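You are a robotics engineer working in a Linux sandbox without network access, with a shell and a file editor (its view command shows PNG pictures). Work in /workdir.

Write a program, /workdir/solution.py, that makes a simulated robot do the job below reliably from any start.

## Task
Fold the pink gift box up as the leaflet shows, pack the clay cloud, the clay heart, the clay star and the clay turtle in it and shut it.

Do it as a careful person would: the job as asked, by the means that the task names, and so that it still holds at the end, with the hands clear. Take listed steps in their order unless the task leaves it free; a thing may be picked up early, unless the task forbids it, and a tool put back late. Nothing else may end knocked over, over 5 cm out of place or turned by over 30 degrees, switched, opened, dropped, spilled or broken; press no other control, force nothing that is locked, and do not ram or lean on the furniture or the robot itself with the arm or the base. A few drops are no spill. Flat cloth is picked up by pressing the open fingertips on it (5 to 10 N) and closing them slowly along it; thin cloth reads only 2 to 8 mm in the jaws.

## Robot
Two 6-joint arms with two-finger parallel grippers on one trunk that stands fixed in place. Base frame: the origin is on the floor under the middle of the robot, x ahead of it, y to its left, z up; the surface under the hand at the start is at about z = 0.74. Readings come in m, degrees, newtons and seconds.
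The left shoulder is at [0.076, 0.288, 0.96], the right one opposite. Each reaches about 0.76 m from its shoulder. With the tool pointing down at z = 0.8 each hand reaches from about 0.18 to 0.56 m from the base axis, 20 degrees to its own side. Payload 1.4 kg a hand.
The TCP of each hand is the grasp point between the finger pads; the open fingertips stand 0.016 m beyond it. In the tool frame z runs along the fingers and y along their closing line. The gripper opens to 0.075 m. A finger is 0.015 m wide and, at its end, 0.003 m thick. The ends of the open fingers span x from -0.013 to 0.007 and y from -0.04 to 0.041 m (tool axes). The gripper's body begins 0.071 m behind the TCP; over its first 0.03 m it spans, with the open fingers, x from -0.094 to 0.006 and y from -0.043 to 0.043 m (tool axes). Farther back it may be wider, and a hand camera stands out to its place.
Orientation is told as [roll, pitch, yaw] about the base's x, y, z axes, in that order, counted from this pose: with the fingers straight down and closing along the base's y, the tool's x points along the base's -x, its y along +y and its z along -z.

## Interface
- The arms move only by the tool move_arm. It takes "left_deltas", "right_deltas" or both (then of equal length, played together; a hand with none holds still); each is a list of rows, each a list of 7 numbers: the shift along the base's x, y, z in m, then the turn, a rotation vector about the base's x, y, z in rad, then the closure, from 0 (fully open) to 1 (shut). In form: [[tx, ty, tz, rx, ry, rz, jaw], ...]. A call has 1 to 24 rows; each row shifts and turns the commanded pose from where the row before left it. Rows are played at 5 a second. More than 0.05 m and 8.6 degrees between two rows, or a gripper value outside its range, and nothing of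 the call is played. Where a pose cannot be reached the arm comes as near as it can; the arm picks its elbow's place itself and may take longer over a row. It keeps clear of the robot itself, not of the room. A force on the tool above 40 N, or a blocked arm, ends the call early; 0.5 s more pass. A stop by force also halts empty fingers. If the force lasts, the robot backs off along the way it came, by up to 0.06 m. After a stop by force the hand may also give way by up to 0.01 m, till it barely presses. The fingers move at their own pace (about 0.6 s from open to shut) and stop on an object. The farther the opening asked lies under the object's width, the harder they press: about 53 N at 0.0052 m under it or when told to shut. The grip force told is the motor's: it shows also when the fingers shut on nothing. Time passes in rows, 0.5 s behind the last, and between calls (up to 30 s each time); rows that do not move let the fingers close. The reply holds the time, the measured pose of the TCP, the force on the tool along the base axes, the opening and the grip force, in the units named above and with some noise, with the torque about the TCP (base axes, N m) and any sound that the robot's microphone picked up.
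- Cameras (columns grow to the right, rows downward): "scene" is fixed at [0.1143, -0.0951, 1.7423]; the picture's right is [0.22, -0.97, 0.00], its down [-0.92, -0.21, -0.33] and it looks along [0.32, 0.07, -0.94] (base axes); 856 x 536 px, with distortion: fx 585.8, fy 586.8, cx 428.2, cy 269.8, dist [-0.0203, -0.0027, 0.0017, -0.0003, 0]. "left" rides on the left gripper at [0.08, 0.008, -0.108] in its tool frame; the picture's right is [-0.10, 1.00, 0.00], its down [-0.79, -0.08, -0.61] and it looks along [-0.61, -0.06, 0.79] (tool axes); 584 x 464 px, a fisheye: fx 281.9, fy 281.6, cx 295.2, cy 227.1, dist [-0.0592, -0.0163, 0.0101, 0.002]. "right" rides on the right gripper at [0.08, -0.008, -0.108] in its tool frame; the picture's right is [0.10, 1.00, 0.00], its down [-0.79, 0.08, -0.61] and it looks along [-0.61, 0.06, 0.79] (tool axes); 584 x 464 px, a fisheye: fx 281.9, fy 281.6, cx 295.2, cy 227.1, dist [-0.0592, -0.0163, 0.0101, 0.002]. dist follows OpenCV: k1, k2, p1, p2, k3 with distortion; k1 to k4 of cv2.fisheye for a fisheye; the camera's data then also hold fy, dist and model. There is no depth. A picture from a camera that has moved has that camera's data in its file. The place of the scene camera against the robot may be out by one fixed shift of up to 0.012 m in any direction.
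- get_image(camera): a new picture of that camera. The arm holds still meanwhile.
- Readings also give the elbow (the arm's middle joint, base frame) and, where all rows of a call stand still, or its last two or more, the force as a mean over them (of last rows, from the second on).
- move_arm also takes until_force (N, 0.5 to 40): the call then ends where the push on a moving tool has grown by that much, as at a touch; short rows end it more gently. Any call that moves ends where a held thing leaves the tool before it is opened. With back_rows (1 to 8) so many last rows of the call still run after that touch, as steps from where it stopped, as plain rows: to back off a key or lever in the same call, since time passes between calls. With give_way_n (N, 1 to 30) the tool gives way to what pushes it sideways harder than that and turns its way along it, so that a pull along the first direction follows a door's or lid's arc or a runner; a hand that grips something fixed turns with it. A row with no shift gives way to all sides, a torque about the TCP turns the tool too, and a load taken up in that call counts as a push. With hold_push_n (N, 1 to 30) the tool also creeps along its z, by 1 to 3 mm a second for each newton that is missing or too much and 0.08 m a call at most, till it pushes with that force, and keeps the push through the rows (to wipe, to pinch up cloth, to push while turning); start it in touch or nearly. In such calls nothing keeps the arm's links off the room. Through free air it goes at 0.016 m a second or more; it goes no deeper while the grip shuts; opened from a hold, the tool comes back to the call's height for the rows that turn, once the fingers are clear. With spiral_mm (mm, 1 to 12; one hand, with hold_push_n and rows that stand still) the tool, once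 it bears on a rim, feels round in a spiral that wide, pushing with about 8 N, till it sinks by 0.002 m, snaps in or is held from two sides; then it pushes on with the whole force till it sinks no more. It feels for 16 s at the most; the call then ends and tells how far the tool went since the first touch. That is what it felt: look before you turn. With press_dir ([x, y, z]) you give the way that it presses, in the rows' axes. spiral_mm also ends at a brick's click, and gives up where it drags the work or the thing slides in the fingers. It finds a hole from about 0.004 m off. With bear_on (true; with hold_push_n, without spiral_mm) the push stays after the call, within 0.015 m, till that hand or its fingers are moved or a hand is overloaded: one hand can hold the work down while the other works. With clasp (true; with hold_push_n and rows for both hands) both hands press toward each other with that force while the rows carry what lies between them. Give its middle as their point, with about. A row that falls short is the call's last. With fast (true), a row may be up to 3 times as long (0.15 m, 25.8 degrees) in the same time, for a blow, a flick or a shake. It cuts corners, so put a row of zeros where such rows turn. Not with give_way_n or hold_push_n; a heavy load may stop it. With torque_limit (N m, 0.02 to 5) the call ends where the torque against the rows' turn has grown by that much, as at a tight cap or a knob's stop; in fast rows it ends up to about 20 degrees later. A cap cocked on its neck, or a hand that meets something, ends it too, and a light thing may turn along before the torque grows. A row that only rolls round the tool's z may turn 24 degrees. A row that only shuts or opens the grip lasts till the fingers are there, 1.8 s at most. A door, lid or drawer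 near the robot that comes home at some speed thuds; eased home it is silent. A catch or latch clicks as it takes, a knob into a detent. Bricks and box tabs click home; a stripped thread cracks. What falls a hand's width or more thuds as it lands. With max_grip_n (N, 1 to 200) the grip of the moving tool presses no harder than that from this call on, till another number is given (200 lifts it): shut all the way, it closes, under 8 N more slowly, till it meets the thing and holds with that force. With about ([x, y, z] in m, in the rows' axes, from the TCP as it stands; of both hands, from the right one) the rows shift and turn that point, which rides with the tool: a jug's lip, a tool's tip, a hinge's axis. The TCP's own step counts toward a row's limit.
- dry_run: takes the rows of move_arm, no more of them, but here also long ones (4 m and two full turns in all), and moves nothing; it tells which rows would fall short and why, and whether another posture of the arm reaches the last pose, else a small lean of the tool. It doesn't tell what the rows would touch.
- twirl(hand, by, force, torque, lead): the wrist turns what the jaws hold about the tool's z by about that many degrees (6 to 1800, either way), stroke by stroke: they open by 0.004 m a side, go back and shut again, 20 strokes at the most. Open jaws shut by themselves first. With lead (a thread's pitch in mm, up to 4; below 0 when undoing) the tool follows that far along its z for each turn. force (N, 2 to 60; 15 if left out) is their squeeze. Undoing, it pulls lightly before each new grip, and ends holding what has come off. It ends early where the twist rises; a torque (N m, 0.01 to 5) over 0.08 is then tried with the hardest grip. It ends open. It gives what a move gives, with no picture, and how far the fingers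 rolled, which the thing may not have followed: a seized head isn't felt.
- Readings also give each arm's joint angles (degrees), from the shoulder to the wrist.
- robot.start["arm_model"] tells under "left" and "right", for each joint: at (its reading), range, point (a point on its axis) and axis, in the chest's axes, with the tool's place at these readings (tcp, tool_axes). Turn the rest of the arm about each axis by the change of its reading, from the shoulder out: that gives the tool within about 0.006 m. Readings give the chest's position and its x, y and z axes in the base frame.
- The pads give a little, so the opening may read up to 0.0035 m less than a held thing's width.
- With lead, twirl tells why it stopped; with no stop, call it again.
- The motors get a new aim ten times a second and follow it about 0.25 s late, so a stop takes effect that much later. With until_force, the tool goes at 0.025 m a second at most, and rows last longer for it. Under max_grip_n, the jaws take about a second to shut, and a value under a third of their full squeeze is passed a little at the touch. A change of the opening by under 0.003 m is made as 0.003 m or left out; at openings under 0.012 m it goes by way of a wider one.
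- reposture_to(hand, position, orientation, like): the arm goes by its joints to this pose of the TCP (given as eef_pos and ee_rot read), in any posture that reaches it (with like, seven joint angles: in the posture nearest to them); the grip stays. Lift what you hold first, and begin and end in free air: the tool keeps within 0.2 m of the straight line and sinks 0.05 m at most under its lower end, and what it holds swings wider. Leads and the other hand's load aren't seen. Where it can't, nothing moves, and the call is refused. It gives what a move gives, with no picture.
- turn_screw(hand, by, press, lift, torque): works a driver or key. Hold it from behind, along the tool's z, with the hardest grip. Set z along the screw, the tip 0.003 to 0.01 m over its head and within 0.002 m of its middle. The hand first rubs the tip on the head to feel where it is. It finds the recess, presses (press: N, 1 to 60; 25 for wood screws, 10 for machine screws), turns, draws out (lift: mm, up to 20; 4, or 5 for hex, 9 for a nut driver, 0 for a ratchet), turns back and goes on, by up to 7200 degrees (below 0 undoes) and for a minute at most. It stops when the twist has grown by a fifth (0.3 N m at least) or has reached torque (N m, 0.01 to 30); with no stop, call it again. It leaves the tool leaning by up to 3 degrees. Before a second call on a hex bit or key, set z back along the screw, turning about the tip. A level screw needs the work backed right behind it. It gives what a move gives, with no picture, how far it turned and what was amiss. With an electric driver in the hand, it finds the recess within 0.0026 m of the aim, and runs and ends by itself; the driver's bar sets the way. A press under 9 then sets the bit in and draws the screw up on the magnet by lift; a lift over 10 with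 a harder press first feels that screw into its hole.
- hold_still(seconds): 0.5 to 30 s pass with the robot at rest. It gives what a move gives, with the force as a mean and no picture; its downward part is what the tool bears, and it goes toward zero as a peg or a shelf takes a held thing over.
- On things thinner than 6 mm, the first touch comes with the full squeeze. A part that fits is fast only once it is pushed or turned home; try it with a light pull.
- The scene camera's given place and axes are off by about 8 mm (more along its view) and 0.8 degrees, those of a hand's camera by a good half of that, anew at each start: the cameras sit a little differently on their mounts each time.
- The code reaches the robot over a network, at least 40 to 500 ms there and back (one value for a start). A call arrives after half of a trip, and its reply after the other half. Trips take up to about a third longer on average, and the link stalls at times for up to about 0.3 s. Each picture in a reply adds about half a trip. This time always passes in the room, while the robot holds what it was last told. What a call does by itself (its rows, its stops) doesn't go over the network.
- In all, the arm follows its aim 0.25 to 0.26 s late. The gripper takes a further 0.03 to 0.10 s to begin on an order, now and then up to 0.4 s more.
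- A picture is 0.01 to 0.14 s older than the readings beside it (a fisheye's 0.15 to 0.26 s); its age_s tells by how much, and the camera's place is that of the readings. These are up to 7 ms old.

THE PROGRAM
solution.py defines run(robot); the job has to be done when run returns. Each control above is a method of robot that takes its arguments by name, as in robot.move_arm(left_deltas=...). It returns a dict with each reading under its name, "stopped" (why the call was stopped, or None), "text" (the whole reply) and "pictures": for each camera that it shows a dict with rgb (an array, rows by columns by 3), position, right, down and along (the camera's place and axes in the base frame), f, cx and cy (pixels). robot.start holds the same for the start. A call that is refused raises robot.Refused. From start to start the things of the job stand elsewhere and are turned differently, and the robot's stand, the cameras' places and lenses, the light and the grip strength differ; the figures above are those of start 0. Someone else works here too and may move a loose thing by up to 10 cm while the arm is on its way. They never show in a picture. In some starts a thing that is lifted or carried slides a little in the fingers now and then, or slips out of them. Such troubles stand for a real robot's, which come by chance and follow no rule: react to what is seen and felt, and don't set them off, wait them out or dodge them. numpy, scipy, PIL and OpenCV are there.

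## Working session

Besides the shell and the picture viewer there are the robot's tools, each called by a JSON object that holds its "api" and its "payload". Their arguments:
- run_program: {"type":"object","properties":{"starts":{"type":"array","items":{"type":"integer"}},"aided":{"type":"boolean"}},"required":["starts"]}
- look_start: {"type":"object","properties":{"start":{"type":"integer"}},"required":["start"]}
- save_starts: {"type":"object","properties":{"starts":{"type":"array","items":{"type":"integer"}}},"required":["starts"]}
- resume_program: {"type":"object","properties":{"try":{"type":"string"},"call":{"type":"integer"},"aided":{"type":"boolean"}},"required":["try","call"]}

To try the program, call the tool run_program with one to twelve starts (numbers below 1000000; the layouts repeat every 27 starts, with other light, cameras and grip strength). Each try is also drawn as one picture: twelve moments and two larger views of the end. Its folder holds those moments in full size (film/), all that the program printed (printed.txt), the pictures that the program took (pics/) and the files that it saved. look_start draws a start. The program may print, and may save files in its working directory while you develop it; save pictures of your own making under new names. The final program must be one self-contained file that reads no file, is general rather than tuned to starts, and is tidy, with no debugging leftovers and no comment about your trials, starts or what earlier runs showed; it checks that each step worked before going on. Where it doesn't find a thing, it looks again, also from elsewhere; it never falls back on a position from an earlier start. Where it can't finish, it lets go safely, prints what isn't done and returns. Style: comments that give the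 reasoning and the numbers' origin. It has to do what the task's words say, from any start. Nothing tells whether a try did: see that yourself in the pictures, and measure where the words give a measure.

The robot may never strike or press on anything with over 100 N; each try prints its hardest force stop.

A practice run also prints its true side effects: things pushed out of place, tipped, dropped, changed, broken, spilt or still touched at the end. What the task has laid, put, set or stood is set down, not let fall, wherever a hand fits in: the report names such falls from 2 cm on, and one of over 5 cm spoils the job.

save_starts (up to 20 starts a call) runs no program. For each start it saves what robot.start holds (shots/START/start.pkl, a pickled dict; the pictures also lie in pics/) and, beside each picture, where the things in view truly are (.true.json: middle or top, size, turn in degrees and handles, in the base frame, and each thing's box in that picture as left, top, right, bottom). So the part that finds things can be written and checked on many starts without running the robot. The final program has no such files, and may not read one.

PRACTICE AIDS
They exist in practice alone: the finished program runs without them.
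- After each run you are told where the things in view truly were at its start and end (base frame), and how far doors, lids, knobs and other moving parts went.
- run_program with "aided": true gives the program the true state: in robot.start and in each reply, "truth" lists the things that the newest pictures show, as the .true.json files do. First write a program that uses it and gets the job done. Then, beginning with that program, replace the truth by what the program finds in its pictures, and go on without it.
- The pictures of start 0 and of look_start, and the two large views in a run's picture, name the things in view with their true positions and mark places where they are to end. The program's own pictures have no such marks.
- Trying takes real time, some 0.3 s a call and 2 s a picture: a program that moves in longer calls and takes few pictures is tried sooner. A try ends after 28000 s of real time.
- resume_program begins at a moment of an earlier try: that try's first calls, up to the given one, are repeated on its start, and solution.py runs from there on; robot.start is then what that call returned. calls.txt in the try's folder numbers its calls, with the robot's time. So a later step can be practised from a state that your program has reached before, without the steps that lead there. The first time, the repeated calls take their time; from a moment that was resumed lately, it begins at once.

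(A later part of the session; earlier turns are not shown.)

```bash
cd /workdir; ls; wc -l src/*.py; ls runs | tail -5; cat dev/build.sh; cat dev/ed.py
```

```text
MUJOCO_LOG.TXT
__pycache__
dev
old
pics
runs
shots
solution.py
src
start0
   184 src/a_base.py
   149 src/b_card.py
   317 src/c_arm.py
   472 src/d_sight.py
   424 src/e_work.py
   497 src/f_steps.py
   341 src/g_job.py
  2384 total
065_start24
065_start25
065_start6
065_start7
065_start8
#!/bin/sh
# build.sh [python line with dev settings]   |   build.sh final
cd /workdir; cat src/[a-g]_*.py > solution.py
[ "$1" = final ] || { echo "$1" >> solution.py; cat dev/x_log.py >> solution.py; }
python3 -m py_compile solution.py
def edit(p,*pairs):
    p='/workdir/'+p; s=open(p).read()
    for a,b in pairs:
        if isinstance(a,tuple): i=s.index(a[0]); j=s.index(a[1],i) if a[1] else len(s); s=s[:i]+b+s[j:]; continue
        assert s.count(a)==1,(p,a,s.count(a)); s=s.replace(a,b)
    open(p,'w').write(s)
A,B,C,D,E,F,G=['src/%s.py'%n for n in ('a_base','b_card','c_arm','d_sight','e_work','f_steps','g_job')]
```

```bash
cd /workdir; cat src/e_work.py
```

```text
# ---------------------------------------------------------------------------
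# Choosing how and where to do a piece of work, and bringing the card there
# ---------------------------------------------------------------------------
HOVER = 0.045  # a hand comes in from this far behind its grip
SIDES = ("left side", "right side")
WINGS = ("left wing", "right wing")
AROUND = 0.045  # opening of jaws that go round a panel


def places_around(frame):
    """A grid of places (x, y, heading) where both hands reach the box's floor, and the index of this frame in it."""
    axes = []
    for here, low, high in zip(frame[:2, 3], (0.29, -0.17), (0.55, 0.13)):
        axes.append(here + 0.02 * np.arange(min(0, np.ceil((low - here) / 0.02)), max(0, (high - here) // 0.02) + 1))
    axes.append(flat_place(frame)[2] + np.arange(-150, 151, 10))
    index = tuple(np.abs(axis - here).argmin() for axis, here in zip(axes, flat_place(frame)))
    return np.stack(np.meshgrid(*axes, indexing="ij"), -1), index


def flood(free, start):
    """How many steps lead from the start to each free node of a grid."""
    steps = np.full(free.shape, np.inf)
    steps[start] = 0
    while True:
        farther = np.where(free, np.minimum(steps, ndimage.minimum_filter(steps, 3, mode="nearest") + 1), steps)
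        if (farther == steps).all():
            return steps
        steps = farther


def pinch(name, along, out, slant, flip):
    """A grip on a panel, in the axes of the flat blank, so far along its crease and out from it.

    The hand comes from the panel's free end, slanted toward the crease's y; flip tells on which side its camera is.
    """
    sin, cos = sincos(slant)
    x, z = flip * np.array([-sin, cos, 0]), -np.array([cos, sin, 0])
    return PANELS[name].axes @ pose(np.column_stack([x, np.cross(z, x), z]), [out, along, 0]) @ shift(-TIP)


def upright(tip, yaw, lean=0.0, toward=None):
    """Fingers down at a point; they lean to the camera's side, or toward a given heading."""
    toward = yaw + 180 if toward is None else toward
    tilt = about(UP, toward) @ about(LEFT, lean) @ about(UP, yaw - toward)
    return pose(tilt @ TOOL_DOWN, tip) @ shift(-TIP)


def parking(arm):
    """Out of the card's and the other hand's way."""
    return upright([0.25, 0.32 * arm.side, 0.95], 10 * arm.side, 5)


class Way:
    """One way for one hand to take part in a piece of work: its poses, in the axes of the card's place."""

    def __init__(self, arm, tools, shapes, opening=0.003, touches=(), cost=0.0, **details):
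        self.arm, self.shapes, self.touches, self.cost = arm, shapes, touches, cost
        self.tools = np.broadcast_to(tools, (len(shapes), 4, 4))
        self.openings = np.broadcast_to(opening, len(shapes))
        self.wall = self.grip = None
        self.loads = []  # aims with the forces that the hand will use, where these are large
        self.__dict__.update(details)


Plan = collections.namedtuple("Plan", "score way helper frame node slides")


class Worker(Sight):
    """Margins are shares of what is ample: 1 is all that one could wish, 0 is touch or the end of reach."""

    def __init__(self, robot):
        super().__init__(robot)
        self.chance = np.random.default_rng(0)
        self.fickle = 0.0  # how much chance there is in a choice; more after a failure

    def figure_balls(self, but=None):
        return np.array([(*figure.place, figure.radius) for name, figure in self.figures.items()
                         if name != but and name not in self.taken]).reshape(-1, 4)

    def margin(self, arm, tools):
        """Of reach, and of room toward stand, leaflet, wall and table."""
        margin = np.atleast_1d(arm.spare(tools) / 15)
        good = margin > 0
        places, radii = apply(np.reshape(tools, margin.shape + (4, 4))[good], BULK[:, :3]), BULK[:, 3]
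        margin[good] = np.min([margin[good], (from_stand(places) - radii).min(-1) / 0.025,
                               (self.from_room(places) - radii).min(-1) / 0.04,
                               (places[..., 2] - radii - TABLE)[:, :-1].min(-1) / 0.015], 0)
        return np.minimum(margin, 1)

    def card_margin(self, shapes, frames):
        """How clear the card, in these shapes, is of leaflet, figures and stand in each of these places."""
        rims = np.vstack([shape.rims() for shape in shapes])
        outline = rims[cv2.convexHull(rims[:, :2].astype("float32"), returnPoints=False)[:, 0]]
        outline = np.linspace(outline, np.roll(outline, 1, 0), 4, endpoint=False).reshape(-1, 3)
        points = apply(frames, outline)
        margin = np.minimum(self.from_room(points).min(-1), points[..., 0].min(-1) - 0.1) / 0.02
        if rims[:, 2].max() > 0.12:
            margin = np.minimum(margin, apply(frames, rims[rims[:, 2] > 0.12])[..., 0].min(-1) / 0.02 - STAND[0] / 0.02)
        for *place, radius in self.figure_balls():
            local = apply(inverse(frames), np.array(place))
            margin = np.minimum(margin, (cdist(local[:, :2], rims[:, :2]).min(1) - radius) / 0.02)
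        return np.minimum(margin, 1)

    def own_margin(self, way):
        """Of the hand toward the card. Fingertips have to come near it, so they count as thinner."""
        margin = 1.0
        for tool, shape, opening in zip(way.tools, way.shapes, way.openings):
            hand = hand_balls(opening)
            hand[:, 3] -= np.interp(hand[:, 2], [-0.045, -0.015], [0, 0.009])
            margin = min(margin, shape.clearance(moved(hand, tool), way.touches) / 0.012)
        return margin

    def margins(self, way, frames):
        margin = np.full(len(frames), self.own_margin(way))
        for tool in np.unique(way.tools, axis=0):
            good = margin > 0
            if good.any():
                margin[good] = np.minimum(margin[good], self.margin(way.arm, frames[good] @ tool))
        return margin

    def joint_margin(self, ways, shapes, frame):
        """Of whole arms toward each other, the card and the figures."""
        margin = 1
        for number, shape in enumerate(shapes):
            # A way with one pose keeps it; one with fewer poses than there are shapes has left by then.
            arms = [way.arm.balls(way.arm.solve(frame @ way.tools[number % len(way.tools)])[0],
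                                  hand_balls(way.openings[number % len(way.tools)]))
                    for way in ways if not 1 < len(way.tools) <= number]
            for balls in arms:
                # Fingers are meant to come near the card; their roots may lie against it.
                stout = moved(balls[balls[:, 3] > 0.0095], inverse(frame))
                stout[:, 3] -= 0.009 * (stout[:, 3] < 0.013)
                margin = min(margin, shape.clearance(stout) / 0.012, apart(balls, self.figure_balls()) / 0.01,
                             (self.from_room(balls[:, :3]) - balls[:, 3]).min() / 0.02)
            if len(arms) == 2:
                margin = min(margin, (apart(*arms) - 0.01) / 0.04)
        for way, aim in [(way, aim.within(frame)) for way in ways for aim in way.loads if margin > 0]:
            # An arm counts as blocked when it is 0.115 m from the pose asked for, as it may be under a load.
            asked = way.arm.chain.forward(way.arm.bearing(aim) + way.arm.offsets)[0]
            margin = min(margin, (0.11 - norm(gap(aim.tool, asked)[:3])) / 0.03,
                         (from_stand(apply(asked, BULK[:, :3])) - BULK[:, 3]).min() / 0.025)
        if all(way.loads for way in ways) and margin > 0:
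            # The robot keeps the poses that are asked for apart, and under a load these lie far beyond the true ones.
            for aims in itertools.product(ways[0].loads, ways[1].loads[:1]):
                arms = [way.arm.balls(way.arm.bearing(aim.within(frame)) + way.arm.offsets, hand_balls(way.openings[0]))
                        for way, aim in zip(ways, aims)]
                margin = min(margin, apart(*arms) / 0.08)
        return margin

    def robot_allows(self, ways, frame):
        """The robot keeps its arms farther apart than their shapes need, and goes by the poses asked for; ask it."""
        aims = [way.loads or [Aim(tool) for tool in way.tools] for way in ways]
        count = len(aims[0]) if ways[1].loads or len(aims[1]) == 1 else min(map(len, aims))
        rows = {}
        for way, some in zip(ways, aims):
            arm = way.arm
            tools = [arm.command] + [arm.chain.forward(arm.bearing(aim.within(frame)))[0]
                                     for aim in [Aim(way.tools[0])] + [some[n if len(some) >= count else 0] for n in range(count)]]
            rows[arm.name + "_deltas"] = [[*map(float, gap(a, b)), 0.5] for a, b in zip(tools, tools[1:])]
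        try:
            text = self.robot.dry_run(**rows)["text"]
        except self.robot.Refused:
            return True
        return "other arm" not in text or "(row 1:" in text

    def taking_margin(self, way, frame):
        """Of a hand that comes to a new grip on a wall, while the other is parked."""
        if way.cost == 0:
            return 1
        other, shapes = self.other(way.arm), way.shapes[:1] * 2
        taking = Way(way.arm, [way.tools[0], backed(way.tools[0], HOVER)], shapes, 0.036, way.touches)
        parked = Way(other, inverse(frame) @ parking(other), shapes, OPEN)
        return min(self.margins(taking, frame[None])[0], self.joint_margin([taking, parked], shapes, frame))

    def slides(self, grips):
        """For each of these grips that can be had now: in how many steps it slides the card to each place."""
        shape, (places, here) = self.shape(), places_around(self.card.frame)
        frames = place_at(*np.moveaxis(places, -1, 0))
        room = self.card_margin([shape], frames.reshape(-1, 4, 4)).reshape(places.shape[:3])
        roomy = room >= min(0.3, room[here] - 0.1)
        found = []
        for way in grips:
            if self.taking_margin(way, frames[here]) > 0.2:
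                reach = np.full(room.shape, -np.inf)
                reach[roomy] = self.margin(way.arm, frames[roomy] @ way.tools[0])
                found.append((way, flood(reach >= min(0.3, reach[here] - 0.1), here), reach))
        return found

    def choose(self, ways, helps=(), slides=()):
        """The best of these ways, the best help by the other hand, and the best place that the card can be slid to."""
        places, here = places_around(self.card.frame)
        steps = np.min([flood(np.zeros(places.shape[:3], bool), here)] + [slide[1] for slide in slides], 0)
        nodes = np.argwhere(steps < np.inf)
        frames = place_at(*places[tuple(nodes.T)].T)
        room = self.card_margin([s for way in ways[:1] + ways[-1:] for s in way.shapes], frames) if slides else np.ones(1)
        nodes, frames, room = nodes[room > 0], frames[room > 0], room[room > 0]
        # Sliding the card far costs time and is a risk; so is a new grip.
        away = norm(nodes - here)
        toll = 0.018 * away + 0.04 * (away > 0) + self.fickle * self.chance.random(len(nodes))

        def rated(candidates):
            found = [(way, np.minimum(room, self.margins(way, frames))) for way in candidates]
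            return [(way, margin, way.cost + self.fickle * self.chance.random())
                    for way, margin in found if margin.max(initial=0) > 0]

        options = []
        helpers = rated(helps) if helps else [(None, room, 0)]
        for (way, first, cost), (helper, second, more) in itertools.product(rated(ways), helpers):
            if helper is None or helper.arm is not way.arm:
                margin = np.minimum(first, second)
                best = np.argmax(np.where(margin > 0, margin - toll, -9))
                if margin[best] > 0:
                    options.append((margin[best], toll[best] + cost + more, way, helper, best))
        checked = []
        for margin, cost, way, helper, best in sorted(options, key=lambda option: option[1] - option[0])[:1200]:
            if sum(plan.score >= margin - cost for plan in checked) >= 12:
                break
            margin = min(margin, self.joint_margin([way, helper] if helper else [way], way.shapes, frames[best]))
            if margin > 0 and helper and helper.wall:
                margin = min(margin, 3 * self.taking_margin(helper, frames[best]))
            if margin > 0:
                checked.append(Plan(margin - cost, way, helper, frames[best], tuple(nodes[best]), slides))
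        for plan in sorted(checked, key=lambda plan: -plan.score)[:40]:
            if plan.helper is None or self.robot_allows([plan.way, plan.helper], plan.frame):
                return plan
        raise Trouble("no way to reach it")

    @staticmethod
    def best_of(planner, choices):
        plans = []
        for choice in choices:
            with contextlib.suppress(Trouble):
                plans.append(planner(choice))
        if not plans:
            raise Trouble("no way to reach it")
        return max(plans, key=lambda plan: plan.score)

    def shape(self):
        """The card as it is, in the axes of its place."""
        return Card(np.eye(4), self.card.angles)

    def wall_grips(self, walls, shapes=None, arms=None):
        """Ways to hold the card by a standing wall; the present one is the cheapest."""
        shapes = shapes or [self.shape()]
        grips = []
        for arm, wall, along, slant, flip in itertools.product(
                arms or self.arms, walls, (-0.025, 0.025), (-42, -28, -12, 12, 28, 42), (1, -1)):
            if flip * slant > -20:
                grips.append((arm, wall, pinch(wall, along, 0.026, slant, flip), 0.15))
        if self.holder and self.holder.wall in walls and self.holder.arm in (arms or self.arms):
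            grips.append((self.holder.arm, self.holder.wall, self.holder.grip, 0))
        return [Way(arm, [shape.frames[wall] @ grip for shape in shapes], shapes, 0.009 if wall == "front" else 0.003,
                    [wall] + ["rim", "inner", "left front ear", "right front ear"] * (wall == "front"),
                    cost, wall=wall, grip=grip) for arm, wall, grip, cost in grips]

    def any_slides(self):
        walls = ["front"] * self.locked + [name for name in SIDES if self.card.angles[name] > 45]
        if walls:
            return self.slides(self.wall_grips(walls))
        # Card clings to fingertips more than to the table, so the open jaws can slide and turn the flat blank.
        spots = [(x, y, CARD) for x, y in ((0, 0), (0, 0.04), (0, -0.04), (0.08, 0))]
        return self.slides([Way(arm, tool, [self.shape()], 0.07, NAMES, 0.15, loads=[Aim(tool, -10 * UP)])
                            for arm, spot, yaw, lean in itertools.product(self.arms, spots, range(0, 360, 45), (0, 20))
                            for tool in [upright(spot, yaw, lean)]])

    def travel(self, arm, tool, opening=None, load=(), card=None):
        """Through free air, by the joints, to a pose in the base frame; load is what the hand holds, as balls."""
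        end, spare = arm.solve(tool)
        if spare < 0:
            raise Trouble(f"the {arm.name} hand cannot reach that far")
        if opening is not None:
            arm.wanted_opening = opening
        hand = np.vstack([hand_balls(arm.wanted_opening), *load])
        other, figures, card = self.other(arm).balls(), self.figure_balls(), card or self.card

        def clearance(joints):
            balls = arm.balls(joints, hand)
            places, radii = balls[:, :3], balls[:, 3]
            stand = np.where(places[:, 2] - radii < 1.0, from_stand(places), 1)  # the upper arm rises from it
            fixed = np.min([places[:, 2] - TABLE, stand, self.from_room(places) - 0.005], 0) - radii
            return min(fixed.min(), apart(balls, figures),
                       apart(balls, other) - 0.03, card.clearance(balls) if card else 1)

        if clearance(end) < -0.025:
            raise Trouble(f"there is no room for the {arm.name} hand")
        path, arm.trim = [arm.goal + arm.offsets], np.zeros(6)
        for joints in route(arm, end, clearance)[1:]:
            count = 1 + int(np.abs((joints - path[-1]) / [0.08, 0.08, 0.09, 0.11, 0.11, 0.13]).max())
            path += list(np.linspace(path[-1], joints, count + 1)[1:])
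        self.move({arm: [Aim(tool) for tool in arm.chain.forward(np.array(path[1:]))[0]]}, step=0.045, rest=1)
        arm.rebase()

    def park(self, *arms):
        for arm in arms:
            if norm(gap(arm.aim.tool, parking(arm))[:3]) > 0.03:
                self.travel(arm, parking(arm))

    def look_round(self):
        """The card from the scene's camera and from both hands, and the figures anew."""
        self.park(*self.arms)
        for figure in self.figures.values():
            figure.spread = 0.05
        # The scene's camera is too far off to tell creases, but it shows where the hands are to look.
        pictures, before = [self.picture(None)], (self.state.copy(), self.covariance.copy())
        self.study(pictures, 0.24, 177)
        for arm in self.arms:
            for lean, yaw in ((25, -45), (10, -20), (20, 0)):
                place = np.clip(self.card.frame[:3, 3] + [-0.03, 0.09 * arm.side, 0.2], [0.3, -0.25, 0], [0.46, 0.2, 1])
                with contextlib.suppress(Trouble):
                    self.travel(arm, upright(place, yaw * arm.side, lean), OPEN)
                    pictures.insert(0, self.picture(arm))
                    break
            self.park(arm)
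        self.state, self.covariance = self.reset(PLACE, self.state[PLACE], [0.015, 0.015, 0.07], *before)
        found = self.study(pictures, 0.24, 177)
        for picture in pictures:
            self.spot_figures(picture)
        if not found:
            raise Trouble("the card is not to be made out")

    def on_card(self, aim):
        return (aim if isinstance(aim, Aim) else Aim(aim)).within(self.card.frame)

    def hover(self, arm, tool, opening):
        """Goes to a pose in the card's axes and looks; follows the card if it proves to be elsewhere."""
        for _ in range(3):
            self.travel(arm, self.card.frame @ tool, opening)
            self.look(arm)
            if norm(gap(arm.tool, self.card.frame @ tool)[:3]) < 0.02:
                return
        raise Trouble("the card is not where it was seen")

    def clamp(self, arm, aim=None):
        """Shuts the jaws on card. Empty they read 0, on one ply 2.3 mm."""
        arm.wanted_opening = 0
        self.move({arm: aim or arm.aim}, step=0.004, rest=4, max_grip_n=50)
        self.check_grip(arm)

    @staticmethod
    def check_grip(arm):
        if not 0.001 < arm.opening < 0.013:
            raise Trouble(f"the {arm.name} hand has no hold of the card")

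    def open_and_leave(self, arm):
        self.move({arm: Aim(arm.aim.tool, opening=arm.wanted_opening)})
        self.jaws(arm, np.clip(arm.opening + 0.014, 0.03, OPEN))
        tools = [backed(arm.aim.tool, distance) for distance in (0.015, 0.03, HOVER)]
        self.move({arm: [Aim(tool) for tool in tools if arm.spare(tool) > 0] or arm.aim}, step=0.015)

    def let_go(self):
        if self.holder:
            arm, self.holder = self.holder.arm, None
            self.open_and_leave(arm)
            self.believe(self.card)

    def take(self, way):
        if not (self.holder and self.holder.arm is way.arm and np.array_equal(self.holder.grip, way.grip)):
            self.let_go()
            self.park(self.other(way.arm))
            self.hover(way.arm, backed(self.shape().frames[way.wall] @ way.grip, HOVER), 0.036)
            self.move({way.arm: Aim(self.card.frames[way.wall] @ way.grip)})
            self.settle(way.arm, 0.003)
            self.clamp(way.arm)
            self.holder = way

    def bring(self, plan):
        """Slides the card to the plan's place, if it is not there; then the helper takes its wall."""
        places, here = places_around(self.card.frame)
        if plan.node != here:
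            def toll(slide):
                way, steps, reach = slide
                keeps = way.wall and plan.helper and plan.helper.wall == way.wall and plan.helper.arm is way.arm \
                    and np.array_equal(plan.helper.grip, way.grip)
                return 0.02 * steps[plan.node] + way.cost - 0.15 * bool(keeps) - 0.5 * min(reach[here], reach[plan.node])

            way, steps, _ = min((slide for slide in plan.slides if slide[1][plan.node] < np.inf), key=toll)
            path = [plan.node]
            while steps[path[0]] > 0:
                # Back through the flood, as near to the straight line as it allows.
                count, node = steps[path[0]], np.array(path[0])
                before = [other for other in np.argwhere(steps == count - 1) if np.abs(other - node).max() == 1]
                path.insert(0, tuple(min(before, key=lambda other: norm(
                    other - here - (plan.node - np.array(here)) * (count - 1) / steps[plan.node]))))
            self.slide(way, [place_at(*places[node]) for node in path])
        if plan.helper and plan.helper.wall:
            self.take(plan.helper)

    def slide(self, way, frames):
        arm = way.arm
        if way.wall:
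            self.take(way)
        self.park(self.other(arm))
        if not way.wall:
            self.press(way)
        held = inverse(self.card.frame) @ arm.aim.tool
        # The table's friction is 0.4 of what presses the card on it.
        down = 0 if way.wall else norm(arm.force)
        force = down * (0.4 * unit(frames[-1][:3, 3] - frames[0][:3, 3] + 1e-9) - UP)
        self.move({arm: [Aim(frame @ held, force) for frame in frames]}, step=0.02 if way.wall else 0.01, rest=1)
        self.believe(self.card.at(frames[-1]), 0.008 if way.wall else 0.02)
        if way.wall:
            self.check_grip(arm)
        else:
            self.lift_off(arm)
            self.travel(arm, shift(0.08 * UP) @ arm.aim.tool)
            self.look(arm)

    def presses(self, spots, shapes, newtons, height=0.005):
        """Ways to hold the card down with shut fingertips."""
        flat = [name for name in NAMES if all(abs(shape.frames[name][2, 2]) > 0.99 for shape in shapes)]
        leans = [(0, 0)] + list(itertools.product((12, 24), range(0, 360, 45)))
        tools = [(upright([*spot, height], yaw, lean, toward), lean)
                 for spot, yaw, (lean, toward) in itertools.product(spots, range(0, 360, 45), leans)]
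        return [Way(arm, tool, shapes, 0, flat, lean / 300, loads=[Aim(tool, -newtons * UP)])
                for arm in self.arms for tool, lean in tools]

    def press(self, way):
        self.hover(way.arm, backed(way.tools[0], 0.025), way.openings[0])
        self.move({way.arm: [self.on_card(way.tools[0]), self.on_card(way.loads[-1])]}, step=0.007)

    def lift_off(self, arm):
        self.move({arm: [Aim(arm.aim.tool), Aim(backed(arm.aim.tool, 0.025))]})
```

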